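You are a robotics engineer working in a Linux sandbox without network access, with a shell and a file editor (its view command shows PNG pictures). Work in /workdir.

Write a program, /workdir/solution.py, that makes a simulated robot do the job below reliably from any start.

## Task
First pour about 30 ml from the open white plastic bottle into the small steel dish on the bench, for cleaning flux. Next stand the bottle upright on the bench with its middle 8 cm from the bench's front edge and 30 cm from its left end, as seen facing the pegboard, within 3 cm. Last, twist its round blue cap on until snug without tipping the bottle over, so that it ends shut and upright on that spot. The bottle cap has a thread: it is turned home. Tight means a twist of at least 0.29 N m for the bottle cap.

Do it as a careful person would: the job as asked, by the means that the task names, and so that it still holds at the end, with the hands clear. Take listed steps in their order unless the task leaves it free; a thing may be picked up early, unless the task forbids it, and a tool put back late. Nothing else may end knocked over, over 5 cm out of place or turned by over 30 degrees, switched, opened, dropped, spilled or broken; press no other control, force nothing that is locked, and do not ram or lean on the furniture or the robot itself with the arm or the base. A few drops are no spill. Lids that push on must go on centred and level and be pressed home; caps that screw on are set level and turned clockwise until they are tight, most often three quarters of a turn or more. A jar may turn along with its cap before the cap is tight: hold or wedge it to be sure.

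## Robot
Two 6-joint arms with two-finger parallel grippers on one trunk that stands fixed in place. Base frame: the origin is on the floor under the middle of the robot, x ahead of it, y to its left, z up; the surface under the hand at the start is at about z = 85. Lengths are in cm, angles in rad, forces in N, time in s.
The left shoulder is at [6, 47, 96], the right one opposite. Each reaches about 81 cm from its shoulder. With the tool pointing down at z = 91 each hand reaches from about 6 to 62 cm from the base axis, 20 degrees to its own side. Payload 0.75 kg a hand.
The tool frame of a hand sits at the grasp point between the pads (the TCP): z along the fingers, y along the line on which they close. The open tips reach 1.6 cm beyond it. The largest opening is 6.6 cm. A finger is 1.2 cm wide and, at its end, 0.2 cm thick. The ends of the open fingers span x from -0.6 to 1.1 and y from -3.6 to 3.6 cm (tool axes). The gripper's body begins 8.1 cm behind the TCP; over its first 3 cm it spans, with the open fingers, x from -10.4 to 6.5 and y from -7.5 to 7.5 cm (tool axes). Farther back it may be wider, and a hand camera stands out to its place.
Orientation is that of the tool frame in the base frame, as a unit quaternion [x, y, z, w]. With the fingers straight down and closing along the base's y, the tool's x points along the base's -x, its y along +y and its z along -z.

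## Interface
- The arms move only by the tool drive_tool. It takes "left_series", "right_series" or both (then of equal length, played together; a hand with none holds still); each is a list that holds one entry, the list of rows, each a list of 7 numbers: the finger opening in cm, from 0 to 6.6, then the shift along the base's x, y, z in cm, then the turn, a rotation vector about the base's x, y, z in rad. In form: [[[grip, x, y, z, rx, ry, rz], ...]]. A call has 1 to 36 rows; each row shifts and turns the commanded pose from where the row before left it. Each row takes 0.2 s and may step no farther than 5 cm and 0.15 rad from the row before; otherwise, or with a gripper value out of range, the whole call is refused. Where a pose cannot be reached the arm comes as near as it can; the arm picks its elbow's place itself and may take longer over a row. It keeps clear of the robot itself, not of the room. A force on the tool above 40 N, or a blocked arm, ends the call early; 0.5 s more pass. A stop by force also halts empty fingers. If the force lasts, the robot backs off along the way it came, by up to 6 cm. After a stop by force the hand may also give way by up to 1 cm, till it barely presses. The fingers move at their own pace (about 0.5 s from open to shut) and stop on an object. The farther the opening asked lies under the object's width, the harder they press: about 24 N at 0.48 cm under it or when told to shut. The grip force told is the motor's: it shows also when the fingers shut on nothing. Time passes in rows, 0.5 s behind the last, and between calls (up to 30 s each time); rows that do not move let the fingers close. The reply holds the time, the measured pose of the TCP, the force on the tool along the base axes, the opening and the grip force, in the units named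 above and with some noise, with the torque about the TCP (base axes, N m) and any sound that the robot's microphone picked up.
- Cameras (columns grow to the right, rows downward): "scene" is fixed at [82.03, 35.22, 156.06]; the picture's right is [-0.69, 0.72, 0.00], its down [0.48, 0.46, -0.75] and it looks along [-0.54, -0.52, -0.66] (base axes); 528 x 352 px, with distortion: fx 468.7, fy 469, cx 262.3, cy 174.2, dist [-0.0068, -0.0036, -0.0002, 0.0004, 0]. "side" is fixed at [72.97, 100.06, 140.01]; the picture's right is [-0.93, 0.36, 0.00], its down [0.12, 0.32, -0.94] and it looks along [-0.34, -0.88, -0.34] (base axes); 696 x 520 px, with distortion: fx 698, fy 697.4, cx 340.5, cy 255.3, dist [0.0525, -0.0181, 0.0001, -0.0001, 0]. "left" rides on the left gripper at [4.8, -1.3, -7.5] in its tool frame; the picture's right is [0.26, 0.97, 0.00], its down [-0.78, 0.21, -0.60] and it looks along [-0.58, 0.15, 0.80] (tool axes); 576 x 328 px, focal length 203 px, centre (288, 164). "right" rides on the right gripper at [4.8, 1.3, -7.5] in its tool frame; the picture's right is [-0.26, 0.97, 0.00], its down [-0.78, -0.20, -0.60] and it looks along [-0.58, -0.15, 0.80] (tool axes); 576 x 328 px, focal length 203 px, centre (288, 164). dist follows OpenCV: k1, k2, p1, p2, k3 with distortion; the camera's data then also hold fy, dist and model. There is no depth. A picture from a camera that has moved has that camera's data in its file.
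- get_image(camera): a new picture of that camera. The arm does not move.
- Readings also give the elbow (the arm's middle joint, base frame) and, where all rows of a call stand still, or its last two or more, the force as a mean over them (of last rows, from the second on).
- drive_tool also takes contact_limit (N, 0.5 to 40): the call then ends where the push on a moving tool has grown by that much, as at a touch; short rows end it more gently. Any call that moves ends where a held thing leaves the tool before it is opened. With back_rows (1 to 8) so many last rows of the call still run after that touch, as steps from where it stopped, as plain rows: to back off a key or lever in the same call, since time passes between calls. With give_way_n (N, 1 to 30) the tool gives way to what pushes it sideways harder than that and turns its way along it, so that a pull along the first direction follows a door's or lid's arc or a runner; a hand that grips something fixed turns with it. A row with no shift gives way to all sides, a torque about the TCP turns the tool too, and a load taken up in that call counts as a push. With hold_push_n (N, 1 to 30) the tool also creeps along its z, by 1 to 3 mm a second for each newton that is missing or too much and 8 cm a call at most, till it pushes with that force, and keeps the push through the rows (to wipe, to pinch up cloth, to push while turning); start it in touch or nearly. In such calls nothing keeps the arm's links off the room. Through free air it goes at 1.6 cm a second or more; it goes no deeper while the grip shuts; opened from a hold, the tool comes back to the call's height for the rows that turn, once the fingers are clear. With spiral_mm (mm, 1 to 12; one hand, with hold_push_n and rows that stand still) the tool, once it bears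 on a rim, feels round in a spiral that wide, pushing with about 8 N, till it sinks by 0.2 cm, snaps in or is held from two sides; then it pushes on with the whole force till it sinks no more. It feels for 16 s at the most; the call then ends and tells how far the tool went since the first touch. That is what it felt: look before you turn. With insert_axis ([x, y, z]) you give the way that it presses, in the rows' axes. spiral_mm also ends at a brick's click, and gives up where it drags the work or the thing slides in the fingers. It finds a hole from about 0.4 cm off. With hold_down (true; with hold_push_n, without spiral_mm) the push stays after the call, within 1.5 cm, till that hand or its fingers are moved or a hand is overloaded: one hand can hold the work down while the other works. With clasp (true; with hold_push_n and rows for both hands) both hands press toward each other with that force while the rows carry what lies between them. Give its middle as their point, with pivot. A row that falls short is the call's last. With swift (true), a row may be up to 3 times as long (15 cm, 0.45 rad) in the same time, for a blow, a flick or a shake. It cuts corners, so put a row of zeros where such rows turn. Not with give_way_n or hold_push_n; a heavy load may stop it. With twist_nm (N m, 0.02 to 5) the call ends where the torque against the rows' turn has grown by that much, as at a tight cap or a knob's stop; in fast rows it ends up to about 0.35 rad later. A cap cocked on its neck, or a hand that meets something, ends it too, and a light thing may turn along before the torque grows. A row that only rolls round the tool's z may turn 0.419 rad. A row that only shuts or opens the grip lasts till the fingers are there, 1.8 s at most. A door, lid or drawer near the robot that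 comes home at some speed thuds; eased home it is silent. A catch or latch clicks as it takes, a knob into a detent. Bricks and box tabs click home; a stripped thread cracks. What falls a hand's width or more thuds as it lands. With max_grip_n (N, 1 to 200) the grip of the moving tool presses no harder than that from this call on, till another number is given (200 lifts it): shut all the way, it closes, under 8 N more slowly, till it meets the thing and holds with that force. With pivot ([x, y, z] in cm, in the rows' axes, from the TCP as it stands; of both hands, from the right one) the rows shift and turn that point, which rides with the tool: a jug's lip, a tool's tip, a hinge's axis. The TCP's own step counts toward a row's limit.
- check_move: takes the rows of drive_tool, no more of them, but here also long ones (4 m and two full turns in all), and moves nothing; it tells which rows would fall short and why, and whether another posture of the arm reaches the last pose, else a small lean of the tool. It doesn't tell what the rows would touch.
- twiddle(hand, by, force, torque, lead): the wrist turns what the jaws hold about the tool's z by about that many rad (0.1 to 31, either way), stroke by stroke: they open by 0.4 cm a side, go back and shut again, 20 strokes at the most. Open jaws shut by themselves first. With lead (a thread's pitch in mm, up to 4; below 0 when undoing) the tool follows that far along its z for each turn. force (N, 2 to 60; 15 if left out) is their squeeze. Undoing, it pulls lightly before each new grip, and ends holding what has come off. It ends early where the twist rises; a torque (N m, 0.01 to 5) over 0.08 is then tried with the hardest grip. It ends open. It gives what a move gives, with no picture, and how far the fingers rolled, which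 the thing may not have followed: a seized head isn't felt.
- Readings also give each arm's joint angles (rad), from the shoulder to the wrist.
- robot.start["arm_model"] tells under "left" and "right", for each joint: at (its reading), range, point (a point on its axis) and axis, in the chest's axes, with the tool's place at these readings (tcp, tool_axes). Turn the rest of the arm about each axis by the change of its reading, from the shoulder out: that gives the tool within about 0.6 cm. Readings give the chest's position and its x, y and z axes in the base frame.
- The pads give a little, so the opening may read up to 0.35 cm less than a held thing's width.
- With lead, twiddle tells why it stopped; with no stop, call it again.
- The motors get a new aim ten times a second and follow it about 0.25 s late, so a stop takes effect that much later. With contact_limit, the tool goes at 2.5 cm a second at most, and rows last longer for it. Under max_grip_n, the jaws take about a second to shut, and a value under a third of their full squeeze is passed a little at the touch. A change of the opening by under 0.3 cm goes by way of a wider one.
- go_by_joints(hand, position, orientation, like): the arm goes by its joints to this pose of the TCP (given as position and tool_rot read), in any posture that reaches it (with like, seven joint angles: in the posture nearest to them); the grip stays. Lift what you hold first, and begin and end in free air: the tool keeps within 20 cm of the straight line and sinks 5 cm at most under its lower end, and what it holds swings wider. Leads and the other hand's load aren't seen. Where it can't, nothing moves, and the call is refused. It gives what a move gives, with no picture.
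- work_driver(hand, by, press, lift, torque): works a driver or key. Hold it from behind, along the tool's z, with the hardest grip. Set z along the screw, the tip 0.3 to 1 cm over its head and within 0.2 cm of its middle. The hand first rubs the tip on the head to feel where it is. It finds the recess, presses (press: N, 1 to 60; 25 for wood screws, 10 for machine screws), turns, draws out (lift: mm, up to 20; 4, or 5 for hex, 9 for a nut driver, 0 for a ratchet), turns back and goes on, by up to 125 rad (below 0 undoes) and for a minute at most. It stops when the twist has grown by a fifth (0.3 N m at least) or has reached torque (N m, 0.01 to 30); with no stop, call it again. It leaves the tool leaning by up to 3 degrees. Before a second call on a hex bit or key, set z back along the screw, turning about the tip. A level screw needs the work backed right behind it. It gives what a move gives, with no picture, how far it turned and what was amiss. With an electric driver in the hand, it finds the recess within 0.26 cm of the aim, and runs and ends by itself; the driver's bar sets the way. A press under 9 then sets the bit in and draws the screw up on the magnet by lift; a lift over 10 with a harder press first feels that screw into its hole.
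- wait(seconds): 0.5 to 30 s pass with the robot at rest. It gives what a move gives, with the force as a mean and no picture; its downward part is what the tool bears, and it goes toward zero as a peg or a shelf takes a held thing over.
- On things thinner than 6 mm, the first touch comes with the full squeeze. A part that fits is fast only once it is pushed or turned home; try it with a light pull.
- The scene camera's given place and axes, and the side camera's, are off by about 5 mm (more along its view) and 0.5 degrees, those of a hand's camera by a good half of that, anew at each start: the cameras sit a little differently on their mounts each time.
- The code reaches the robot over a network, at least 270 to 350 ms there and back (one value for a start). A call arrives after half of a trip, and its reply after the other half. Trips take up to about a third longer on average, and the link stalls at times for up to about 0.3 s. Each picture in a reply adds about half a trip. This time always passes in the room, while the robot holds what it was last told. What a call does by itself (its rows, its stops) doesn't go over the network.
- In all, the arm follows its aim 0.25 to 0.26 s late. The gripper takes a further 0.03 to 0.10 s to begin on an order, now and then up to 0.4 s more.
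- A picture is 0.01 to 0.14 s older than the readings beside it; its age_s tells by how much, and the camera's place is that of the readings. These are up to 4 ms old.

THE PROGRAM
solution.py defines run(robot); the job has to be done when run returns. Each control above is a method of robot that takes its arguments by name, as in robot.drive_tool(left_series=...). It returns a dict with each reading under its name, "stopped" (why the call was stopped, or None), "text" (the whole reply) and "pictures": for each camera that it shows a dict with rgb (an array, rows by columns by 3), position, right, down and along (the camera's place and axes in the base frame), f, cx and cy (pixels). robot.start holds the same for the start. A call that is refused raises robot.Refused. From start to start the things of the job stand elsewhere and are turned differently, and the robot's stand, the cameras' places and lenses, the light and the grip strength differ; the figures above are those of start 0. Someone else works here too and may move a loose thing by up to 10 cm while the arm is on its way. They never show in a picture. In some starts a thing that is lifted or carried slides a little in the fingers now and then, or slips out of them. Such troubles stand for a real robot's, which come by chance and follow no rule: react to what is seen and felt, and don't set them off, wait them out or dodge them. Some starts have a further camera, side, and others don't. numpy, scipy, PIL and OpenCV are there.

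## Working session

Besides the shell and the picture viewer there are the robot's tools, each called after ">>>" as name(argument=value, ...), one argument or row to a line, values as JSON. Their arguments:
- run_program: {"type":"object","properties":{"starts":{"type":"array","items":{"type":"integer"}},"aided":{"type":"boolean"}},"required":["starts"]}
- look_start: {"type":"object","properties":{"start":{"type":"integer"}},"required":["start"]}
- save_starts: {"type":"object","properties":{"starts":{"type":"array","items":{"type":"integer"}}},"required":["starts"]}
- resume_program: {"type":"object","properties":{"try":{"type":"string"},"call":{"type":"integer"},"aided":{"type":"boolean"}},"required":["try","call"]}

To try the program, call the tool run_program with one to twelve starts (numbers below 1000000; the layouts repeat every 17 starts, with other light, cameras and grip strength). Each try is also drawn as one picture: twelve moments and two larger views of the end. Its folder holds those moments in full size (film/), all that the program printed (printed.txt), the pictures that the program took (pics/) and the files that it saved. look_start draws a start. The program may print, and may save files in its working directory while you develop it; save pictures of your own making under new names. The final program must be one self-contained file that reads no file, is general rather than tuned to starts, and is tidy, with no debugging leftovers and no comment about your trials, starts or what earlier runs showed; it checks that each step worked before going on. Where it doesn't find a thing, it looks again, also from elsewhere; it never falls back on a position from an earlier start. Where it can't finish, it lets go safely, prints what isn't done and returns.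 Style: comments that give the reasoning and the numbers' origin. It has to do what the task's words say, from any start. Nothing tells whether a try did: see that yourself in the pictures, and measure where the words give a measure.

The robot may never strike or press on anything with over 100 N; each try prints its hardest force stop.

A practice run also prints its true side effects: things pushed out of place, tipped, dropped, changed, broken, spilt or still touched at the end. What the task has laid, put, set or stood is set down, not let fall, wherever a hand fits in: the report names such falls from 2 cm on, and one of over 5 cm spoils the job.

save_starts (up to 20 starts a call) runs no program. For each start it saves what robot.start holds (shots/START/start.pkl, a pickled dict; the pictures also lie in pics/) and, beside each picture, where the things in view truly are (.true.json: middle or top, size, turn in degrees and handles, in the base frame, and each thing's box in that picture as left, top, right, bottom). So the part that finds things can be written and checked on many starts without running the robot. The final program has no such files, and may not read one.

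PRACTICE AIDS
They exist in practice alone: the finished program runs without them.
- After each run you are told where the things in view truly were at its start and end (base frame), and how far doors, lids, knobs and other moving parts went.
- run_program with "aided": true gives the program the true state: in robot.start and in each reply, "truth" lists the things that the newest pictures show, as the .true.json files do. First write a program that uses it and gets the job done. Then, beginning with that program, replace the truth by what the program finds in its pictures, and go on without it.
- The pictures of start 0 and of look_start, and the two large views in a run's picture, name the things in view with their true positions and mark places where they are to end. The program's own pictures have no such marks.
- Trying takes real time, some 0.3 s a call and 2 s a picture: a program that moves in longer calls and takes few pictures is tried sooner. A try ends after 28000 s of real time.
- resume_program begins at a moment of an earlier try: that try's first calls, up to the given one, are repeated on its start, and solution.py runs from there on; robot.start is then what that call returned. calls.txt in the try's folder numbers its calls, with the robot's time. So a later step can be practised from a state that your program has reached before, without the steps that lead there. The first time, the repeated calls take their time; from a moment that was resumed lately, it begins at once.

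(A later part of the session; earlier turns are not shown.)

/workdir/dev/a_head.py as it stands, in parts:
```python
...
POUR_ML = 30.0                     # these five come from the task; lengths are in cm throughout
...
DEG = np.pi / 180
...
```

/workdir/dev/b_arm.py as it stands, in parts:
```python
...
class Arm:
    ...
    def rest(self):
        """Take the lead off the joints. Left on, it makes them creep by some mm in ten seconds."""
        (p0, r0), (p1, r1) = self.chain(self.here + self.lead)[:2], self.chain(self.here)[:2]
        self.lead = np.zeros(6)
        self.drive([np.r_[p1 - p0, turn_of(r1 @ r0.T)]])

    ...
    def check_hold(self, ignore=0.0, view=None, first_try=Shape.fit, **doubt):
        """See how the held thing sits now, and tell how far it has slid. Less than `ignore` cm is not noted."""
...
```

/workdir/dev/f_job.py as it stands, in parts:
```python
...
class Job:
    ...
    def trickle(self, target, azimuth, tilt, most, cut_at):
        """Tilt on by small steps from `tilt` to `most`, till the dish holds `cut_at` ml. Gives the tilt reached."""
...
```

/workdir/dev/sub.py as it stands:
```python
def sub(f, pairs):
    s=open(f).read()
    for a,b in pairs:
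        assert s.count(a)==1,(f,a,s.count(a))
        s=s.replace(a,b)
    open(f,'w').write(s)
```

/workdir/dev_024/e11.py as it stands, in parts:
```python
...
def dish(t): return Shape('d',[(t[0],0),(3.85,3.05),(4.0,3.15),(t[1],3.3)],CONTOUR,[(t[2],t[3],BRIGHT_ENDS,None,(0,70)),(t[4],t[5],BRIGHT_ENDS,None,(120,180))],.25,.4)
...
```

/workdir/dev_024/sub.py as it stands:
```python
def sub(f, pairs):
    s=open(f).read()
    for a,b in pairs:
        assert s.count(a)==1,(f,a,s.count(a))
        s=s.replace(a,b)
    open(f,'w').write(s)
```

```bash
cd /workdir && ls && cat final.sh && cat dev/f_job.py
```

```text
__pycache__
dev
dev.sh
dev_024
final.sh
mk.sh
nt.sh
pics
pnp.py
runs
shots
solution.py
start0
tab.py
#!/bin/sh
cd /workdir/dev; cat a_head.py c_view.py d_shape.py d2_bench.py b_arm.py f_job.py | grep -v '# DEV$' > ../solution.py
cd ..; python3 -m py_compile solution.py && wc solution.py


# ---------------------------------------------------------------- the job

# Pairs of places from which the left and the right hand's cameras overlook the bench.
LOOKOUTS = [([24, 20, 113], [25, -20, 113]), ([30, 6, 113], [30, -32, 113]), ([28, 34, 113], [32, -4, 113])]
WORKPLACE = (np.array([38.0, 0.0]), 36)    # middle and radius of what both hands reach
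# The left hand's two holds on the bottle, as pitch and height. The first keeps the hand above the
# dish. The second is flatter, so that the right hand can turn over the neck.
CARRY, STEADY = (28 * DEG, 6.3), (14 * DEG, 5.8)
CARRIED_AT = 4.5           # the bottle's foot over the bench: just enough to clear the dish (3.3 cm)
BESIDE = 8.6               # from the dish's axis to that of a bottle which hangs 2 cm clear of its rim
ML_PER_RAD = 370           # near level, what the bottle gives for more tilt: the moment of the surface about the lip
ENOUGH_ML = POUR_ML - 7    # the last step overshoots, and more runs before the stream is cut
CROWDED = 8.7              # nearer to the bottle's axis, the gripper's body (6.5 cm) does not pass the neck
CAP_OPEN = 4.8             # a cm to spare on either side of the cap
WOUND_BACK, WOUND_UP = -2.6, 2.7           # the right wrist's roll at the start and the end of a stroke


def apart(a, b):
    return np.hypot(a[0] - b[0], a[1] - b[1])


class Job:
    def __init__(self, robot):
        self.robot, self.last = robot, robot.start
        self.left, self.right = Arm(self, "left"), Arm(self, "right")
        self.fixed = [name for name in ("scene", "side") if name in robot.start["pictures"]]
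        self.places = {}           # where each thing was last seen standing
        self.spots = {}            # where the bottle is to stand, as each fixed camera sees it
        self.spot = None           # and as the left arm reads it
        self.pitch = CARRY[0]      # the pitch of the left hand's present hold
        self.cramped = False       # whether the right hand found no room at the cap
        self.mouth = None          # where the right arm reads the bottle's mouth
        self.dish = None           # the dish, as the right camera last saw it
        self.levels = []           # all readings of the level in it
        self.poured, self.stands, self.cap_on, self.tight = 0.0, False, False, False

    def call(self, name, **arguments):
        self.last = getattr(self.robot, name)(**arguments)
        return self.last

    def picture(self, camera):
        return self.robot.get_image(camera=camera)["pictures"][camera]

    # ------------------------------------------------------------ room to move

    def in_the_way(self, arm, but=None):
        """Balls round the other arm and round the things that stand on the bench."""
        other = self.right if arm is self.left else self.left
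        taken = [hand.shape.name for hand in (arm, other) if hand.held]
        return np.vstack([other.body(other.here)] + [shape.balls(foot) for shape, foot in self.places.items()
                                                     if shape is not but and shape.name not in taken])

    def travel(self, arm, place, rot):
        """Swing to a pose; with the shoulder raised on the way, if it passes too near to something."""
        obstacles, start, goal = self.in_the_way(arm), arm.here, arm.reach(place, rot)
        up = np.array([0, -0.22, 0, 0, 0, 0])      # this lifts the hand by about 10 cm

        def room(joints):
            balls = arm.body(joints)
            return min(gap(balls, obstacles), np.min(balls[:, 2] - balls[:, 3]) - BENCH_Z)

        def merit(route):
            return min(needed, *(room(q) for a, b in zip([start] + route, route) for q in np.linspace(a, b, 10)))

        needed = min(3, room(start), room(goal)) - 0.5
        routes = [[goal], [(start + goal) / 2 + up, goal], [start + up, goal], [goal + up, goal], [start + up, goal + up, goal]]
        route = max(routes, key=merit)
        if len(route) > 1 or merit(route) < 1: self.note('  travel', arm.side, place, needed, [round(float(merit(r)), 1) for r in routes])  # DEV
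        for joints in route:
            arm.swing(joints)
        arm.rest()

    def park(self, arm):
        """Take a hand to its own side: high up if it is empty, low over the bench if it holds the cap."""
        place = np.array([36, 24, 91] if arm.held else [23, 30, 111]) * [1, np.sign(arm.shoulder[1]), 1]
        if np.linalg.norm(arm.pose[0] - place) > 3:
            self.travel(arm, place, arm.down(place))

    # ------------------------------------------------------------ finding things

    def look_round(self, lookouts):
        """Move the empty hands to a pair of lookouts; gives the views of all cameras that are free."""
        views = {}
        for arm, place in zip((self.left, self.right), np.array(lookouts, float)):
            pose = place, aim(-0.2 * np.sign(arm.shoulder[1]), 92 * DEG)
            if not arm.held and arm.room([pose], self.in_the_way(arm)) > 3:
                self.travel(arm, *pose)
                views[arm.side] = arm.view()
        return {name: View(self.picture(name)) for name in self.fixed} | views

    def candidates(self, shape, views):
        """Where a thing may stand, those places first on which several views agree."""
        finds = [[find for find in shape.search(view, *WORKPLACE) if find.match > 0.6 * shape.sure] for view in views.values()]
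        ranked = []
        for find in sum(finds, []):        # the fixed cameras come first, and give the better place
            if all(apart(find.foot, foot) > 5 for _, foot in ranked):
                votes = [max([0] + [other.match for other in some if apart(other.foot, find.foot) < 5]) for some in finds]
                ranked.append((np.linalg.norm(votes), np.r_[find.foot[:2], BENCH_Z]))
        ranked.sort(key=lambda entry: -entry[0])
        self.note(' candidates', shape.name, *[np.r_[foot[:2], votes] for votes, foot in ranked[:3]], self.tell(shape))  # DEV
        return [foot for votes, foot in ranked[:3] if votes > shape.sure]

    def spot_by(self, view):
        """The bottle's spot by the bench's edges in one view, in which the things must not pass for an edge."""
        feet, screens = [], []
        for shape, place in self.places.items():
            seen = shape.find(view, place, 4.5)
            feet.append(seen.foot if seen else place)
            screens += list(shape.balls(feet[-1], margin=1.2 if seen else 3))
        view.screens = screens
        if not view.hand:
            view.screens += [ball + [0, 0, 0, 1] for arm in (self.left, self.right) for ball in arm.body(arm.here)]
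        return spot_in(view, np.array(feet))

    def survey(self):
        """Find the three things and the bottle's spot, looking from further places while one is missing."""
        for lookouts in LOOKOUTS:
            missing = [shape for shape in (BOTTLE, DISH, CAP) if shape not in self.places]
            if not missing and self.spot is not None:
                return
            views = self.look_round(lookouts)
            for shape in missing:
                self.places.update({shape: foot for foot in self.candidates(shape, views)[:1]})
            for name, view in views.items():
                if self.places and name not in self.spots and (name in self.fixed or self.spot is None):
                    spot = self.spot_by(view)
                    self.note(' edges', name, spot)  # DEV
                    if spot is not None and name in self.fixed:
                        self.spots[name] = spot
                    if self.spot is None:
                        self.spot = spot

    def guesses(self, shape):
        if shape in self.places:
            yield self.places.pop(shape)
        for lookouts in LOOKOUTS:
            yield from self.candidates(shape, self.look_round(lookouts))

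    def locate(self, shape, look):
        """Find a thing close up, as someone may have moved it. `look` brings a camera to a guess."""
        for guess in self.guesses(shape):
            for _ in range(3):
                self.places[shape] = guess
                try:
                    seen = look(guess)
                except OutOfReach:
                    seen = None
                finally:
                    del self.places[shape]
                self.note(' locate', shape.name, guess, *(seen or ()), self.tell(shape))  # DEV
                if seen is None:
                    break
                moved, guess = apart(seen.foot, guess), np.r_[seen.foot[:2], BENCH_Z]
                if moved < 4:
                    self.places[shape] = guess
                    return seen
        raise Trouble(f"the {shape.name} is not to be found within reach")

    def way_to_spot(self):
        """The shift from the standing bottle to its spot, if a fixed camera shows the bottle.

        Such a camera may be off by 3 cm, but it is off alike for the bottle and for the edges.
        """
        for name, spot in self.spots.items():
            view = View(self.picture(name))
            seen = BOTTLE.find(view, self.places[BOTTLE], 4.5)
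            self.note(' spot', name, seen and seen.foot, seen and seen.match, spot, 'arm', self.places[BOTTLE], self.tell(BOTTLE))  # DEV
            if seen:
                return spot - view.at_height(seen.foot, BENCH_Z)
        return None

    # ------------------------------------------------------------ lifting and setting down

    def lift(self, arm, height):
        """Raise the held thing's foot by `height`, looking at each step whether it comes along."""
        floor, slid = arm.carried.foot[2], 0.0
        for step in (1.0, 1.0, 1.3, 1.5, 1.5):
            missing = floor + height - arm.carried.foot[2]
            if missing > 0.5:
                arm.rise(min(step, missing), step=1)
                before = arm.held
                arm.check_hold(ignore=0.15)
                slid += np.linalg.norm(arm.held.foot - before.foot + (arm.held.axis - before.axis) * arm.shape.height / 2)
                if slid > 0.7:
                    raise Trouble(f"the {arm.shape.name} slides in the {arm.side} hand")

    def set_down(self, arm, foot, rot):
        """Stand the held thing on the bench at `foot`, and open the hand."""
        arm.settle(*arm.carrying(foot + UP * 1.2, UP, rot), within=0.25)
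        if not arm.sink(3):
            raise Trouble(f"the {arm.shape.name} does not come to rest on the bench")
        arm.rest()
        self.note(' down', arm.carried.foot, arm.carried.axis[:2] / DEG, self.tell(arm.shape))  # DEV
        return arm.carried.foot

    # ------------------------------------------------------------ the bottle

    def way_to_bottle(self, foot, hold):
        """The left hand's poses on its way to the bottle: a look from above, then three ever nearer."""
        pitch, height = hold
        obstacles = self.in_the_way(self.left, but=BOTTLE)

        def way(azimuth):
            ahead = heading(azimuth)
            return [(foot + UP * 18 - ahead * 9, aim(azimuth, 50 * DEG))] + [
                (foot + UP * (height + up) - ahead * back, aim(azimuth, pitch)) for back, up in ((8, 3.5), (4.5, 0.7), (0, 0))]

        def merit(azimuth):
            poses = way(azimuth)
            ease = self.left.ease(poses + [(poses[-1][0] + UP * 7, poses[-1][1])])
            return 8 * min(ease, 0.35) + 2 * min(self.left.room(poses, obstacles), 2.5) - abs(azimuth + 20 * DEG)

        azimuth = max(np.arange(-120, 41, 5) * DEG, key=merit)
        if merit(azimuth) == -np.inf:
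            raise OutOfReach("the bottle is out of the left hand's reach")
        self.note('  way', azimuth / DEG, self.left.ease(way(azimuth)), self.left.room(way(azimuth), obstacles))  # DEV
        return azimuth, way(azimuth)

    def grasp_bottle(self, hold):
        left = self.left

        def look(guess):
            self.travel(left, *self.way_to_bottle(guess, hold)[1][0])
            return BOTTLE.find(left.view(), guess, 13)

        def see_again():
            again = BOTTLE.find(left.view(), seen.foot, 2)
            self.note(' near', left.pose[0], again and (again.foot, again.axis[:2] / DEG, again.match), self.tell(BOTTLE))  # DEV
            if again is None:
                raise Trouble("the bottle is no longer before the left hand")
            return again

        left.grip = OPEN
        self.park(self.right)
        seen = self.locate(BOTTLE, look)
        to_spot = self.way_to_spot()
        way = self.way_to_bottle(seen.foot, hold)[1]
        (far, near, at), rot = [place - seen.foot for place, _ in way[1:]], way[-1][1]
        self.travel(left, seen.foot + far, rot)
        seen = left.level(see_again())
        left.settle(seen.foot + near, rot, within=0.15)
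        seen = left.level(see_again())
        left.line(seen.foot + at, rot, step=1)
        seen = see_again()
        if abs((seen.foot - left.pose[0]) @ rot[:, 1]) > 0.2:      # or one pad would push it over
            left.settle(seen.foot + at, rot, within=0.15)
        self.places[BOTTLE], self.pitch = seen.foot, hold[0]
        left.take(BOTTLE, seen.foot)
        # The bottle is now midway between the pads. If it looks otherwise, the camera is off by that.
        off = (left.held.foot + left.held.axis * hold[1]) * [0, 1, 0]
        left.mount, left.held = left.mount - off, left.held._replace(foot=left.held.foot - off)
        self.places[BOTTLE] = left.carried.foot
        if to_spot is not None:
            self.spot = self.places[BOTTLE] + to_spot

    def take_bottle(self):
        self.grasp_bottle(CARRY)
        self.stands = False
        self.lift(self.left, CARRIED_AT)

    def hanging(self, place, azimuth):
        """The left hand's pose with the bottle upright over a place."""
        return self.left.carrying(np.r_[place[:2], self.places[BOTTLE][2] + CARRIED_AT], UP, aim(azimuth, self.pitch))

    def way_to_carry(self, start, goal):
        """Places at most 4 cm apart, on a way that leads round the dish and stays over the bench as far as can be."""
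        dish = np.r_[self.places.get(DISH, goal)[:2], 0]
        ring = [dish + (BESIDE + 1) * heading(k * np.pi / 6) for k in range(12)]

        def along(route, spacing):
            return np.vstack([np.linspace(a[:2], b[:2], int(apart(a, b) / spacing) + 2)[1:] for a, b in zip(route, route[1:])])

        def cost(route):
            x, y = along(route, 0.5).T
            unsafe = np.hypot(x - dish[0], y - dish[1]) < BESIDE - 1
            if self.spot is not None:
                unsafe |= (x < self.spot[0] - FROM_FRONT + 2) | (y > self.spot[1] + FROM_END - 2)
            return len(x) + 5 * unsafe.sum()

        return along(min(([start, *via, goal] for count in range(3) for via in product(ring, repeat=count)), key=cost), 4)
< truncated lines 302-530 >
... seen = shape.fit(view, seen.foot + (seen.axis - UP) * CAP.height, UP, lean=3 * DEG, reach=0.3)
        self.note(' cap', self.right.pose[0], seen.foot, seen.axis[:2] / DEG, seen.match, self.tell(CAP))  # DEV
        if seen.match < shape.sure:
            raise Trouble("the cap is no longer under the right hand")
        return seen

    def over_cap(self, shape, foot, rot, above, within):
        """Come to `above` cm over the cap's top. Gives its foot as seen from there."""
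        self.right.settle(foot + UP * (CAP.height + above), rot, within)
        seen = self.see_cap(shape, foot, 0.6)
        if angle_between(seen.axis, UP) > 10 * DEG:
            raise Trouble("the cap does not lie level")
        if shape is CAP_NEAR:
            seen = self.right.level(seen)
        return seen.foot + (seen.axis - UP) * CAP.height

    def grip_cap(self, shape, foot, rot, above):
        """Shut on the cap from `above` cm over its top, with its middle on the wrist's axis."""
        right = self.right
        foot = self.over_cap(shape, foot, rot, above, 0.1)
        if apart(foot, right.pose[0]) > 0.13:
            right.settle(foot + UP * (CAP.height + above), rot, 0.08)
        right.take(shape, foot)

    def find_cap(self):
        """The cap's foot, as seen from high above it."""
        right = self.right

        def look(guess):
            self.travel(right, guess + UP * 20 - 2 * heading(right.azimuth_to(guess)), right.down(guess, -0.8))
            view = right.view()
            seen = CAP.find(view, guess, 13)
            seen = seen and CAP_TOP.fit(view, seen.foot, UP, reach=0.3)
            return seen if seen and seen.match > 0.8 * CAP_TOP.sure else None

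        seen = self.locate(CAP, look)
        return seen.foot + (seen.axis - UP) * CAP.height

    def roll_with_room(self, foot, heights, rolls=np.arange(WOUND_BACK, WOUND_UP, 0.2)):
        """The roll, early in `rolls` if it can be, at which the right hand has room at these heights over the cap."""
        right, obstacles = self.right, self.in_the_way(self.right, but=CAP)
        rooms = np.array([right.room([(foot + UP * up, right.down(foot, roll)) for up in heights], obstacles) for roll in rolls])
        best = np.argmax(np.minimum(rooms, 3) - abs(rolls - rolls[0]) / 6)
        self.note(' pick', heights, rolls[best], rooms[best])  # DEV
        self.cramped = rooms[best] < 0
        if self.cramped:
            raise Trouble("the right hand has no room at the cap")
        return rolls[best]

    def pick_cap(self):
        right = self.right
        right.grip = CAP_OPEN
        foot = self.find_cap()
        roll = self.roll_with_room(foot, (1.9, 5, 8.5))
        # At 8.5 cm the gripper's body passes over the bottle.
        other_roll = self.roll_with_room(foot, (8.5,), roll + np.linspace(1.7, 2.9, 7) * (1 if roll < 0 else -1))
        sightings = []
        for next_roll in (other_roll, roll, None):
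            place, rot = right.pose
            sightings.append((place, rot, (foot + UP * CAP.height - place) @ rot))
            if next_roll is not None:
                self.travel(right, foot + UP * 8.5, right.down(foot, next_roll))
                seen = self.see_cap(CAP_TOP, foot, 1.5)
                foot = seen.foot + (seen.axis - UP) * CAP.height
        foot = right.calibrate(sightings) - UP * CAP.height
        rot = right.down(foot, roll)
        foot = self.over_cap(CAP_NEAR, foot, rot, 2, 0.3)
        # The camera may also sit a cm nearer to the tips or farther off. A light touch on the bench tells.
        if not right.sink(3.6):
            raise Trouble("the fingertips do not find the bench beside the cap")
        error = right.pose[0][2] - TIPS - foot[2]
        self.note(' bench', right.pose[0], error, right.reading('wrist_force'))  # DEV
        right.rise(0.6)
        if abs(error) > 1.6:
            raise Trouble("the right hand comes to rest before it reaches the cap")
        right.mount = right.mount - [0, 0, error]
        self.grip_cap(CAP_NEAR, foot + UP * error, rot, 0.3)           # the tips end 0.3 cm over the bench
        self.places[CAP] = right.carried.foot
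        self.lift(right, 2)

    def see_neck(self, mouth, within):
        """The bottle under the held cap, and the view."""
        right = self.right
        view = right.view()
        right.check_hold(view=view, first_try=Shape.pull, shift=0.05, lean=0.5 * DEG, reach=0.25)     # it seldom slides
        if angle_between(right.held.axis, -UP) > 10 * DEG:
            raise Trouble("the cap has turned in the fingers")
        view.screens = list(CAP.balls(*right.carried[:2], margin=-0.1))
        seen = NECK.fit(view, mouth - UP * BOTTLE.height, UP, reach=0.4) if within < 1 else NECK.find(view, mouth, within)
        if seen is None or seen.match < NECK.sure:
            raise Trouble("the bottle's neck is not to be seen under the cap")
        self.note(' mouth', seen.foot + seen.axis * BOTTLE.height, seen.axis[:2] / DEG, seen.match, 'cap', right.carried.foot, self.tell(CAP), self.tell(BOTTLE))  # DEV
        return seen, view

    def seat_cap(self):
        """Lower the cap onto the neck by sight, till it sinks to the thread.

        It has under a mm of play, about as much as the joints scatter. So it often meets the rim
        first, and would be cocked if it were pushed about there. It is lifted and aimed anew.
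        """
        right = self.right
        mouth = self.left.carried.foot + UP * BOTTLE.height
        rot = right.down(mouth, WOUND_BACK)
        right.rise(mouth[2] + 4 - right.carried.foot[2])
        # The two arms' readings differ by up to 3.5 cm in height. The spot may be at the edge of reach.
        self.travel(right, *right.carrying(mouth + UP * 6.5 - 2 * heading(right.azimuth_to(mouth)), UP, rot))
        mouth = right.level(self.see_neck(mouth, 4)[0]).foot + UP * BOTTLE.height
        right.settle(*right.carrying(mouth + UP * 2, UP, rot), within=0.2)
        seen, view = self.see_neck(mouth, 0.5)
        mouth = right.level(seen).foot + UP * BOTTLE.height
        mouth = view.at_height(mouth, mouth[2] - 0.33)     # the white bottle looks that much nearer than it is
        drifts, heights = [np.zeros(3)], [mouth[2]]
        for _ in range(20):
            aimed = mouth - np.mean(drifts, axis=0)
            right.settle(*right.carrying(aimed + UP * 0.5, UP, rot), within=0.06)
            right.sink(2.2)
            self.note(' touch', mouth - right.carried.foot, self.tell(CAP), self.tell(BOTTLE))  # DEV
            if mouth[2] - right.carried.foot[2] > 0.55:    # on the rim it is 0 deep, on the thread 0.9 cm
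                seen = CAP_TOP.fit(right.view(), *right.carried[:2])
                self.note(' in', seen.axis[:2] / DEG, seen.match)  # DEV
                if angle_between(seen.axis, UP) < 8 * DEG:
                    self.mouth, self.cap_on = mouth, True
                    del self.places[CAP]
                    return
                right.rise(3, step=1)
                right.check_hold()
                continue
            # The touches tell the mouth's height, and with it the distance along the line of sight.
            # The higher ones count, as the cap may also stick half way in.
            heights.append(right.carried.foot[2])
            seen, view = self.see_neck(mouth, 0.5)
            mouth = view.at_height(seen.foot + seen.axis * BOTTLE.height, np.percentile(heights, 70))
            drifts.append((right.carried.foot - aimed) * [1, 1, 0])
            self.note(' rim', (right.carried.foot - mouth) @ right.pose[1], 'dz', (seen.foot + seen.axis * BOTTLE.height - mouth)[2], 'drift', drifts[-1])  # DEV
            right.rise(0.9, step=0.6)
        raise Trouble("the cap does not go onto the neck")

    def leave_cap(self, pushing):
        """Open the right hand and raise it. A push that is still on would sink the open hand by a cm,
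        so it is taken off in the same row; the thread then holds the cap down."""
        right = self.right
        right.grip, right.held = CAP_OPEN, None
        right.drive([np.r_[UP * 1.8 * pushing, 0, 0, 0], np.zeros(6), np.zeros(6)])
        right.rise(3, step=1.5)

    def twist(self):
        """The torque against turning the cap on."""
        return -float(self.right.reading("wrist_torque") @ self.right.lean.T @ self.right.pose[1][:, 2])

    def snug(self):
        """Turn on by small steps while the twist rises, and tell whether the cap is tight.

        The reading holds up to 0.1 N m of the wrist's own friction. Far beyond that margin the cap
        would climb out of the fingers.
        """
        twists = []
        while len(twists) < 5 or (len(twists) < 20 and twists[-1] > 0.17):
            self.right.roll(0.017)
            twists.append(self.twist())
            self.note(' snug', self.right.joints[5], twists[-1], self.right.opening, self.tell(CAP))  # DEV
            if twists[-1] > TIGHT_NM + 0.15 or sum(twist > TIGHT_NM + 0.08 for twist in twists) > 3:
                return True
        return False

    def stroke(self):
        """Turn the cap on till it is tight or the wrist is wound up."""
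        right = self.right
        for _ in range(12):
            left_over = WOUND_UP - 0.3 - right.joints[5]
            if left_over < 0.2:
                break
            # Slowly, since at the end the twist rises by 0.5 N m in 0.1 rad.
            stopped = right.roll(min(left_over, 1.75), step=0.05, hold_push_n=3, twist_nm=0.2)
            self.note(' roll', stopped, right.joints[5], self.twist(), right.pose[0], right.opening, self.tell(CAP), self.tell(BOTTLE))  # DEV
            if (stopped or self.twist() > 0.2) and self.snug():
                return True
        return False

    def tighten(self):
        right = self.right
        foot = self.mouth - UP * 0.9
        for _ in range(4):
            # A fresh grip puts the cap on the wrist's axis, so that turning does not drag the bottle.
            rot = right.down(foot, WOUND_BACK)
            self.travel(right, foot + UP * 4.5, rot)
            self.grip_cap(CAP_TOP, self.over_cap(CAP_TOP, foot, rot, 2, 0.3), rot, 0.15)
            tight = self.stroke()
            foot = right.carried.foot
            self.leave_cap(pushing=True)
            if tight:
                seen = self.see_cap(CAP_TOP, foot, 0.6)
                self.note(' shut', self.mouth - seen.foot, self.tell(CAP), self.tell(BOTTLE))  # DEV
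                if angle_between(seen.axis, UP) > 10 * DEG or self.mouth[2] - seen.foot[2] < 0.7:
                    raise Trouble("the cap is stuck without being home")
                self.tight = True
                return
        raise Trouble("the cap does not get tight")

    def close(self):
        self.tag = 'steady'  # DEV
        self.grasp_bottle(STEADY)
        if apart(self.places[BOTTLE], self.spot) > 2.3:
            raise Trouble("the bottle has left its spot")
        self.left.rest()
        if self.cap_on:
            self.find_cap_on_neck()
        else:
            self.tag = 'cap'  # DEV
            if not self.right.held:
                self.pick_cap()
            self.tag = 'seat'  # DEV
            self.seat_cap()
            self.leave_cap(pushing=False)
        self.tag = 'turn'  # DEV
        self.tighten()
        self.tag = 'end'  # DEV
        self.park(self.right)
        self.release_bottle()

    def find_cap_on_neck(self):
        right = self.right
        foot = self.left.carried.foot + UP * (BOTTLE.height - 0.9)
        right.grip = CAP_OPEN
        self.travel(right, foot + UP * 9, right.down(foot, WOUND_BACK))
        try:
            seen = self.see_cap(CAP_TOP, foot, 2.5)
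        except Trouble:
            self.cap_on = False
            raise
        self.mouth = seen.foot + (seen.axis - UP) * CAP.height + UP * 0.9

    # ------------------------------------------------------------ starting afresh

    def free_right(self):
        right = self.right
        if right.held and not self.cap_on:
            foot = self.places[CAP]
            right.held = right.held._replace(axis=-UP)     # the hand stays upright: a tilted cap drops flat
            if right.carried.foot[2] > foot[2] + 0.4:
                rot = right.pose[1]
                if apart(right.carried.foot, foot) > 2:
                    if apart(foot, self.spot) < CROWDED:
                        foot = np.r_[self.spot[:2] - [0, CROWDED + 2], foot[2]]
                    right.rise(4)
                    rot = right.down(foot, self.roll_with_room(foot, (1.9, 5, 8.5)))
                    self.travel(right, *right.carrying(foot + UP * 14, UP, rot))
                self.places[CAP] = self.set_down(right, foot, rot)
        if right.grip < CAP_OPEN:
            right.jaws(CAP_OPEN)
        if right.pose[1][2, 2] < -0.95 and right.pose[0][2] < 104:
            right.rise(107 - right.pose[0][2])
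        self.park(right)

    def free_left(self):
        left = self.left
        if left.held and left.carried.foot[2] > self.places[BOTTLE][2] + 0.5:
            foot = self.places[BOTTLE]
            if apart(left.carried.foot, foot) > 2:
                self.stand_bottle(foot)
                return
            self.places[BOTTLE] = self.set_down(left, foot, left.pose[1])
        if left.grip < OPEN:
            left.jaws(OPEN)
        if left.pose[0][2] < 102:
            self.withdraw_left()
        self.park(left)

    def let_go(self):
        """Set down what the hands hold, open them and take them out of the way."""
        self.tag = 'letgo'  # DEV
        for free in (self.free_right, self.free_left):
            for _ in range(2):
                try:
                    free()
                    break
                except (Trouble, self.robot.Refused) as trouble:
                    print("While letting go:", trouble)
                    self.note('LETGO', trouble)  # DEV

    def work(self):
        """Do whatever is still to be done."""
        if self.poured < ENOUGH_ML:
            self.survey()
            self.pour()
        if not self.tight:
            self.stand(within=1.9)
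            self.close()
        self.stand(within=2.4)


def run(robot):
    job = Job(robot)
    for _ in range(7):
        try:
            job.work()
            print(f"Done: about {job.poured:.0f} ml are poured, the bottle stands on its spot, and its cap is tight.")
            return
        except (Trouble, robot.Refused) as trouble:
            print("Starting afresh:", trouble)
            job.note('TROUBLE', trouble, job.tell(BOTTLE), job.tell(CAP), job.tell(DISH))  # DEV
            job.let_go()
    undone = {"pouring 30 ml into the dish": job.poured >= ENOUGH_ML, "standing the bottle on its spot": job.stands,
              "twisting the cap tight": job.tight}
    print("Not done:", "; ".join(step for step, done in undone.items() if not done) or "the last check")
```

```bash
cd /workdir && sed -n 298,535p dev/f_job.py
```

```text
        left.check_hold()

    def stand_bottle(self, place):
        self.carry_bottle(place)
        self.places[BOTTLE] = self.set_down(self.left, np.r_[place[:2], self.places[BOTTLE][2]], self.left.pose[1])
        self.release_bottle()

    def release_bottle(self):
        """Open the left hand, see that the bottle stays standing, and draw back."""
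        left = self.left
        left.jaws(OPEN)
        seen = BOTTLE.find(left.view(), self.places[BOTTLE], 2)
        self.withdraw_left()
        if seen is None:
            raise Trouble("the bottle does not stand where it was put")
        self.places[BOTTLE] = seen.foot

    def withdraw_left(self):
        place, rot = self.left.pose
        for back, up in ((8, 3.5), (6, 6), (3, 9)):
            pose = place - back * unit(rot[:, 2] * [1, 1, 0]) + UP * up, rot
            if self.left.ease([pose]) > 0:
                self.left.line(*pose, step=1.5)
                break
        self.park(self.left)

    # ------------------------------------------------------------ pouring

    def pouring(self, dish, azimuth, tilt, above=0.0):
        """The left hand's pose with the bottle tilted towards `azimuth` and its lip over the dish."""
        ahead = heading(azimuth)
        axis, under = UP * np.cos(tilt) + ahead * np.sin(tilt), ahead * np.cos(tilt) - UP * np.sin(tilt)
        # The lip is 3.2 cm over the rim, which the shoulder then clears by 1.4 cm; while the bottle is
        # steeper, it is as high as keeps the foot 3 cm over the bench. The stream arcs forward by up to
        # 2.5 cm, and the last drops run back along the neck as far.
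        height = max(6.5, 3 + 12.5 * axis[2] - 1.5 * under[2]) + above
        lip = dish + UP * height - 0.4 * ahead
        foot = lip - BOTTLE.height * axis - BODY[-1][0] * under
        return self.left.carrying(foot, axis, aim(azimuth, self.pitch + tilt))

    def way_to_pour(self, dish):
        """The direction in which to pour, and the pose from which the right camera watches from the side."""
        left, right = self.left, self.right

        def poses(azimuth):
            return [self.pouring(dish, azimuth, tilt * DEG, above) for tilt, above in ((30, 2), (65, 2.5), (72, 0), (95, 0))]

        def watching(azimuth, pitch, distance):
            # From 39 degrees up, the near rim leaves the far wall's foot free, and the neck its lower half.
            # The hand turns 10 degrees aside, so that the bottle shows between its fingers.
            rot = aim(azimuth + 10 * DEG, pitch)
            return dish + UP * 1.5 - distance * aim(azimuth, 39 * DEG)[:, 2] - rot @ right.camera, rot

        def merit(option):
            azimuth, pitch, distance = option
            pose = watching(*option)
            return (20 * min(right.ease([pose]), 0.15) + 3 * min(right.room([pose], taken), 3.5) - distance / 3
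                    - 5 * pitch - 2 * abs(azimuth - along - np.pi / 2))

        radial = left.azimuth_to(dish)
        along = max(radial + np.arange(-60, 61, 5) * DEG, key=lambda a: 5 * min(left.ease(poses(a)), 0.2) - abs(a - radial))
        taken = np.vstack([left.body(left.reach(*pose)) for pose in poses(along)])
        best = max(product(right.azimuth_to(dish) + np.arange(-45, 31, 15) * DEG, np.arange(50, 76, 6) * DEG,
                           (23, 26, 29, 33)), key=merit)
        self.note(' pour plan', radial / DEG, along / DEG, left.ease(poses(along)), best[0] / DEG, best[1] / DEG, best[2], right.room([watching(*best)], taken))  # DEV
        if merit(best) == -np.inf:
            raise OutOfReach("the dish is out of reach")
        return along, watching(*best)

    def watch(self):
        """A new view of the dish, which only the arm's creep has shifted in the picture."""
        view = self.right.view()
        self.dish = DISH_RIM.pull(view, self.dish.foot, self.dish.axis, shift=0.1, lean=0.1 * DEG, reach=0.3)
        if self.dish.match < DISH_RIM.sure:
            raise Trouble("the dish is no longer under the bottle")
        return view

    def aim_lip(self, azimuth):
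        """Where the dish stands by the left arm's readings, which differ from the right's by up to 3 cm.

        The right camera sees both the dish and the bottle, tilted too little to pour.
        """
        left = self.left
        target = np.r_[self.dish.foot[:2], self.places[BOTTLE][2]]
        for above in (2.5, 1.0):
            left.line(*self.pouring(target, azimuth, 64 * DEG, above), step=1.5, step_turn=0.06)
            left.rest()
            left.check_hold(ignore=0.3)
            view, dish, carried = self.watch(), self.dish, left.carried
            shifts = [dish.foot - target + np.array(step) for step in product((-2, -1, 0, 1, 2), (-2, -1, 0, 1, 2), (-0.7, 0.7))]
            seen = max((BOTTLE.pull(view, carried.foot + shift, carried.axis) for shift in shifts), key=lambda s: s.match)
            seen = BOTTLE.fit(view, seen.foot, seen.axis)
            self.note(' lip', dish.foot, dish.match, carried.foot + BOTTLE.height * carried.axis, seen.foot + BOTTLE.height * seen.axis, seen.match, np.arccos(seen.axis @ dish.axis) / DEG, np.arccos(carried.axis[2]) / DEG, self.tell(BOTTLE), self.tell(DISH))  # DEV
            if seen.match < 0.5 * BOTTLE.sure or angle_between(seen.axis, carried.axis) > 12 * DEG:     # the hands hide half of it
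                raise Trouble("the bottle cannot be made out over the dish")
            target = dish.foot + carried.foot - seen.foot + BOTTLE.height * (carried.axis - seen.axis)
        return target

    def gauge(self, looks):
        """Read how much the dish holds. Several looks outvote a glint on the liquid's edge."""
        for _ in range(looks):
            view = self.watch()
            self.levels.append(level_in(view, self.dish))
        dry = np.median(self.levels[:6])       # the first three tilts are too steep for anything to flow
        self.poured = volume(dry, np.median(self.levels[-looks:]))

    def trickle(self, target, azimuth, tilt, most, cut_at):
        """Tilt on by small steps from `tilt` to `most`, till the dish holds `cut_at` ml. Gives the tilt reached."""
        left = self.left
        try:
            while self.poured < cut_at and tilt < most:
                left.line(*self.pouring(target, azimuth, tilt), step=1, step_turn=0.03)
                left.rest()
                left.check_hold(ignore=0.5)
                self.gauge(looks=1)
                self.note(' tilt', tilt / DEG, np.arccos(left.carried.axis[2]) / DEG, self.levels[-1], self.poured, self.dish.match, self.tell(BOTTLE))  # DEV
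                # Half of what is missing, but enough to keep the stream from dying and dribbling.
                tilt += np.clip(0.5 * (POUR_ML - self.poured) / ML_PER_RAD, 0.4 * DEG, 1.4 * DEG)
        finally:
            if left.held:
                left.line(*self.pouring(target, azimuth, 60 * DEG, 1), step=1.5)       # briskly, to cut the stream off
        self.call("wait", seconds=1.5)
        self.gauge(looks=3)
        self.note(' poured', self.poured, *self.levels[-3:], 'dry', *self.levels[:6])  # DEV
        return tilt

    def pour(self):
        left, right = self.left, self.right
        azimuth = None

        def look(guess):
            nonlocal azimuth
            self.park(right)
            azimuth, watching = self.way_to_pour(guess)
            self.carry_bottle(guess - BESIDE * heading(azimuth))
            self.travel(right, *watching)
            return (DISH_NEAR if self.poured < 3 else DISH_RIM).find(right.view(), guess, 13)

        self.tag = 'grasp'  # DEV
        self.take_bottle()
        self.tag = 'dish'  # DEV
        self.dish = right.level(self.locate(DISH, look))
        # The hand tilts before it turns to the dish. Flat and in line with the forearm, the wrist would be straight.
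        place, upright = left.pose
        tilted = turn(upright[:, 1] * 30 * DEG) @ upright
        left.line(place, tilted, step_turn=0.06)
        target = self.aim_lip(azimuth)
        self.tag = 'pour'  # DEV
        self.gauge(looks=3)
        tilt = self.trickle(target, azimuth, 71 * DEG, 95 * DEG, ENOUGH_ML)
        if self.poured < 0.85 * POUR_ML:
            # Little ran after the cut. The top-up stops a degree beyond, lest a misread level overfill the dish.
            self.trickle(target, azimuth, tilt - 3.5 * DEG, tilt + DEG, POUR_ML - 3)
        self.park(right)
        for rot in (tilted, upright):
            left.line(place, rot, step=1.5, step_turn=0.06)
        self.places[DISH] = np.r_[target[:2], BENCH_Z]
        if self.poured < ENOUGH_ML:
            raise Trouble(f"the dish holds only {self.poured:.0f} ml")

    # ------------------------------------------------------------ standing it on its spot

    def near_spot(self):
        """The spot itself, or a place up to 1.5 cm from it if the dish or the right arm's reach asks for that."""
        def room(place):
            return gap(BOTTLE.balls(place), DISH.balls(self.places[DISH]))

        def merit(place):
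            joints = self.right.solve(place + UP * 17, self.right.down(place))      # with the cap over the neck
            return 5 * min(room(place), 0.5) + (0 if joints is None else 15 * min(joints[2], 0.62)) - apart(place, spot)

        spot = np.r_[self.spot[:2], BENCH_Z]
        place = max((spot + far * heading(k * np.pi / 6) for far in (0, 0.5, 1, 1.5) for k in range(12)), key=merit)
        if room(place) < -0.3:
            raise Trouble("the dish is on the bottle's spot")
        return place

    def cap_in_the_way(self):
        return CAP in self.places and not self.right.held and (self.cramped or apart(self.places[CAP], self.spot) < CROWDED)

    def stand(self, within):
        """See to it that the bottle stands free, at most `within` cm from its spot."""
        self.tag = 'stand'  # DEV
        if self.spot is None:
            raise Trouble("the bench's edges are not to be found")
        for _ in range(3):
            if self.left.held:
                if not self.cap_on and not self.right.held:
                    with suppress(Trouble):        # without its cap, the bottle can still be stood
                        self.find_cap()
                    if self.cap_in_the_way():
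                        self.carry_bottle(self.spot + [4, 20, 0])
                        self.pick_cap()
                    self.park(self.right)
                self.stand_bottle(self.near_spot())
            if BOTTLE in self.places:
                to_spot = self.way_to_spot()
                if to_spot is not None:
                    self.spot = self.places[BOTTLE] + to_spot
                self.note(' stood', self.places[BOTTLE], self.spot, self.tell(BOTTLE))  # DEV
                self.stands = apart(self.places[BOTTLE], self.spot) < within
                if self.stands and not self.cap_in_the_way():
                    return
            self.take_bottle()
        raise Trouble("the bottle does not come to stand on its spot")

    # ------------------------------------------------------------ the cap

    def see_cap(self, shape, foot, within):
        """The cap from close above, standing near `foot`."""
        view = self.right.view()
        guesses = [foot + np.array(step) * within for step in product((-0.5, 0, 0.5), (-0.5, 0, 0.5), (0,))]
        seen = max((CAP_TOP.pull(view, guess, UP, reach=0.6) for guess in guesses), key=lambda s: s.match)
        seen = shape.fit(view, seen.foot + (seen.axis - UP) * CAP.height, UP, lean=3 * DEG, reach=0.3)
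        self.note(' cap', self.right.pose[0], seen.foot, seen.axis[:2] / DEG, seen.match, self.tell(CAP))  # DEV
        if seen.match < shape.sure:
            raise Trouble("the cap is no longer under the right hand")
        return seen

    def over_cap(self, shape, foot, rot, above, within):
        """Come to `above` cm over the cap's top. Gives its foot as seen from there."""
        self.right.settle(foot + UP * (CAP.height + above), rot, within)
        seen = self.see_cap(shape, foot, 0.6)
        if angle_between(seen.axis, UP) > 10 * DEG:
            raise Trouble("the cap does not lie level")
        if shape is CAP_NEAR:
            seen = self.right.level(seen)
        return seen.foot + (seen.axis - UP) * CAP.height

    def grip_cap(self, shape, foot, rot, above):
        """Shut on the cap from `above` cm over its top, with its middle on the wrist's axis."""
        right = self.right
        foot = self.over_cap(shape, foot, rot, above, 0.1)
        if apart(foot, right.pose[0]) > 0.13:
            right.settle(foot + UP * (CAP.height + above), rot, 0.08)
        right.take(shape, foot)

    def find_cap(self):
```

```bash
cd /workdir && diff dev/bak039/f_job.py dev/f_job.py; grep -n "def check_hold" -A32 dev/b_arm.py
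```

```text
35c35,36
<         self.levels = []           # all readings of the level in the dish
---
>         self.dish = None           # the dish, as the right camera last saw it
>         self.levels = []           # all readings of the level in it
366c367
<     def watch(self, dish):
---
>     def watch(self):
369,370c370,371
<         seen = DISH_RIM.pull(view, dish.foot, dish.axis, shift=0.1, lean=0.1 * DEG, reach=0.3)
<         if seen.match < DISH_RIM.sure:
---
>         self.dish = DISH_RIM.pull(view, self.dish.foot, self.dish.axis, shift=0.1, lean=0.1 * DEG, reach=0.3)
>         if self.dish.match < DISH_RIM.sure:
372c373
<         return view, seen
---
>         return view
374c375
<     def aim_lip(self, dish, azimuth):
---
>     def aim_lip(self, azimuth):
380c381
<         target = np.r_[dish.foot[:2], self.places[BOTTLE][2]]
---
>         target = np.r_[self.dish.foot[:2], self.places[BOTTLE][2]]
385c386
<             (view, dish), carried = self.watch(dish), left.carried
---
>             view, dish, carried = self.watch(), self.dish, left.carried
395,405c396,406
<     def gauge(self, dish):
<         """Read how much the dish holds. Gives the dish as seen now."""
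<         view, dish = self.watch(dish)
<         self.levels.append(level_in(view, dish))
<         self.poured = volume(np.median(self.levels[:4]), self.levels[-1])      # nothing flows before the fifth look
<         return dish
< 
<     def trickle(self, dish, target, azimuth):
<         """Tilt on by small steps, till the level in the dish shows that it is enough."""
<         left, tilt = self.left, 71 * DEG
<         dish = self.gauge(dish)
---
>     def gauge(self, looks):
>         """Read how much the dish holds. Several looks outvote a glint on the liquid's edge."""
>         for _ in range(looks):
>             view = self.watch()
>             self.levels.append(level_in(view, self.dish))
>         dry = np.median(self.levels[:6])       # the first three tilts are too steep for anything to flow
>         self.poured = volume(dry, np.median(self.levels[-looks:]))
> 
>     def trickle(self, target, azimuth, tilt, most, cut_at):
>         """Tilt on by small steps from `tilt` to `most`, till the dish holds `cut_at` ml. Gives the tilt reached."""
>         left = self.left
407,409c408
<             while self.poured < ENOUGH_ML:
<                 if tilt > 95 * DEG:
<                     raise Trouble("no liquid is seen to rise in the dish")
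---
>             while self.poured < cut_at and tilt < most:
413,414c412,413
<                 dish = self.gauge(dish)
<                 self.note(' tilt', tilt / DEG, np.arccos(left.carried.axis[2]) / DEG, self.levels[-1], self.poured, dish.match, self.tell(BOTTLE))  # DEV
---
>                 self.gauge(looks=1)
>                 self.note(' tilt', tilt / DEG, np.arccos(left.carried.axis[2]) / DEG, self.levels[-1], self.poured, self.dish.match, self.tell(BOTTLE))  # DEV
421,422c420,422
<         self.gauge(dish)
<         self.note(' poured', self.poured)  # DEV
---
>         self.gauge(looks=3)
>         self.note(' poured', self.poured, *self.levels[-3:], 'dry', *self.levels[:6])  # DEV
>         return tilt
439c439
<         dish = right.level(self.locate(DISH, look))
---
>         self.dish = right.level(self.locate(DISH, look))
444c444
<         target = self.aim_lip(dish, azimuth)
---
>         target = self.aim_lip(azimuth)
446c446,450
<         self.trickle(dish, target, azimuth)
---
>         self.gauge(looks=3)
>         tilt = self.trickle(target, azimuth, 71 * DEG, 95 * DEG, ENOUGH_ML)
>         if self.poured < 0.85 * POUR_ML:
>             # Little ran after the cut. The top-up stops a degree beyond, lest a misread level overfill the dish.
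>             self.trickle(target, azimuth, tilt - 3.5 * DEG, tilt + DEG, POUR_ML - 3)
279:    def check_hold(self, ignore=0.0, view=None, first_try=Shape.fit, **doubt):
280-        """See how the held thing sits now, and tell how far it has slid. Less than `ignore` cm is not noted."""
281-        view, (foot, axis, _), (place, rot) = view or self.view(), self.carried, self.pose
282-        seen = first_try(self.shape, view, foot, axis, **doubt)
283-        if seen.match < 0.9 * self.held.match:     # it may have turned between the pads, or sunk
284-            turned = [turn(rot[:, 1] * angle * DEG) for angle in (-20, -10, 0, 10, 20)]
285-            others = [self.shape.fit(view, place + r @ (foot - place) - UP * drop, r @ axis)
286-                      for r in turned for drop in (0, 0.7, 1.4, 2.1)]
287-            other = max(others, key=lambda other: other.match)
288-            seen = other if other.match > 1.15 * seen.match else seen
289-        slid = max(np.linalg.norm(seen.foot - foot + (seen.axis - axis) * up) for up in (0, self.shape.height))
290-        self.rig.note('  hold', self.side, (seen.foot - place) @ rot, seen.axis @ rot, seen.match, 'slid', slid, self.rig.tell(self.shape))  # DEV
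291-        if seen.match < self.shape.sure:
292-            raise Trouble(f"the {self.shape.name} cannot be made out in the {self.side} hand")
293-        if slid > ignore:
294-            self.held = Seen((seen.foot - place) @ rot, seen.axis @ rot, seen.match)
295-        return slid
296-
297-    def view(self):
298-        """A new view from this hand's camera, placed by the tool's pose, so that the two always agree."""
299-        place, rot = self.pose
300-        view = View(self.rig.picture(self.side), (place, rot, self.opening))
301-        view.eye, view.axes = place + rot @ (self.camera + self.mount), self.camera_axes @ rot.T
302-        return view
303-
304-    def calibrate(self, sightings):
305-        """Find the tool's true lean and the camera's true place from looks at one point.
306-
307-        A sighting is the tool's pose and the point in its axes. The point stays where it is,
308-        so looks from two heights show the lean, and looks at two rolls the camera's place.
309-        """
310-        rows, targets = [np.diag([0, 0, 0, 1 / (5 * DEG), 1 / (5 * DEG), 1 / 0.4, 1 / 0.4])], [np.zeros(7)]
311-        for place, rot, local in sightings:
```

```bash
cd /workdir && python3 - <<'E'
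import sys
sys.path.insert(0,'dev')
from sub import sub
sub('dev/f_job.py',[("""            # Little ran after the cut. The top-up stops a degree beyond, lest a misread level overfill the dish.
            self.trickle(target, azimuth, tilt - 3.5 * DEG, tilt + DEG, POUR_ML - 3)
""","""            # Little ran after the cut. The top-up goes at most 2 degrees (13 ml) beyond the first pour,
            # lest a misread level overfill the dish. The brisk cut may have turned the bottle in the fingers.
            left.rest()
            left.check_hold(ignore=0.15)
            self.trickle(target, azimuth, tilt - 3.5 * DEG, tilt + 2 * DEG, POUR_ML - 3)
""")])
E
cat dev/y_short.py; echo ----; cat dev/y_gauge.py; echo ----; cat mk.sh; cat dev.sh
```

```text
ENOUGH_ML = 15
----


def run(robot):
    job = Job(robot)
    for _ in range(3):
        try:
            job.survey()
            job.pour()
            break
        except Trouble as trouble:
            print(trouble)
            if 'holds only' in str(trouble):
                break
            job.let_go()
    print('estimate %.1f' % job.poured)
    left = job.left
    left.rise(7)
    best = None
    for x, y, az in product((30, 35, 40, 45), range(-15, 41, 5), range(-100, 30, 10)):
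        place = np.array([x, y, 101.0])
        if apart(place, job.places[DISH]) < 19 or y > job.spot[1] + 45: continue
        q = left.solve(place, aim(az * DEG, 14 * DEG))
        if q is None or abs(q[5]) < 0.6: continue
        m = min(left.ease([(place, aim(az * DEG, 14 * DEG))]), 0.3) * 40 - apart(place, left.pose[0]) / 5 - abs(q - left.here).max()
        if best is None or m > best[0]: best = m, place, az, q
    _, place, az, q = best
    left.swing(q)
    left.roll(np.sign(q[5]) * 3.0, step=0.1)
    robot.wait(seconds=25)
    print('emptied at', place, np.round(left.carried.axis, 2))
----
#!/bin/sh
# ./mk.sh part... -> solution.py
cd /workdir/dev; for p in "$@"; do cat $p.py; done > ../solution.py; python3 -m py_compile ../solution.py
#!/bin/sh
cd /workdir; ./mk.sh a_head c_view d_shape d2_bench b_arm f_job z_dev
```

```bash
cd /workdir && ./mk.sh a_head c_view d_shape d2_bench b_arm f_job z_dev y_short y_gauge && tail -5 solution.py
```

```text
    _, place, az, q = best
    left.swing(q)
    left.roll(np.sign(q[5]) * 3.0, step=0.1)
    robot.wait(seconds=25)
    print('emptied at', place, np.round(left.carried.axis, 2))
```

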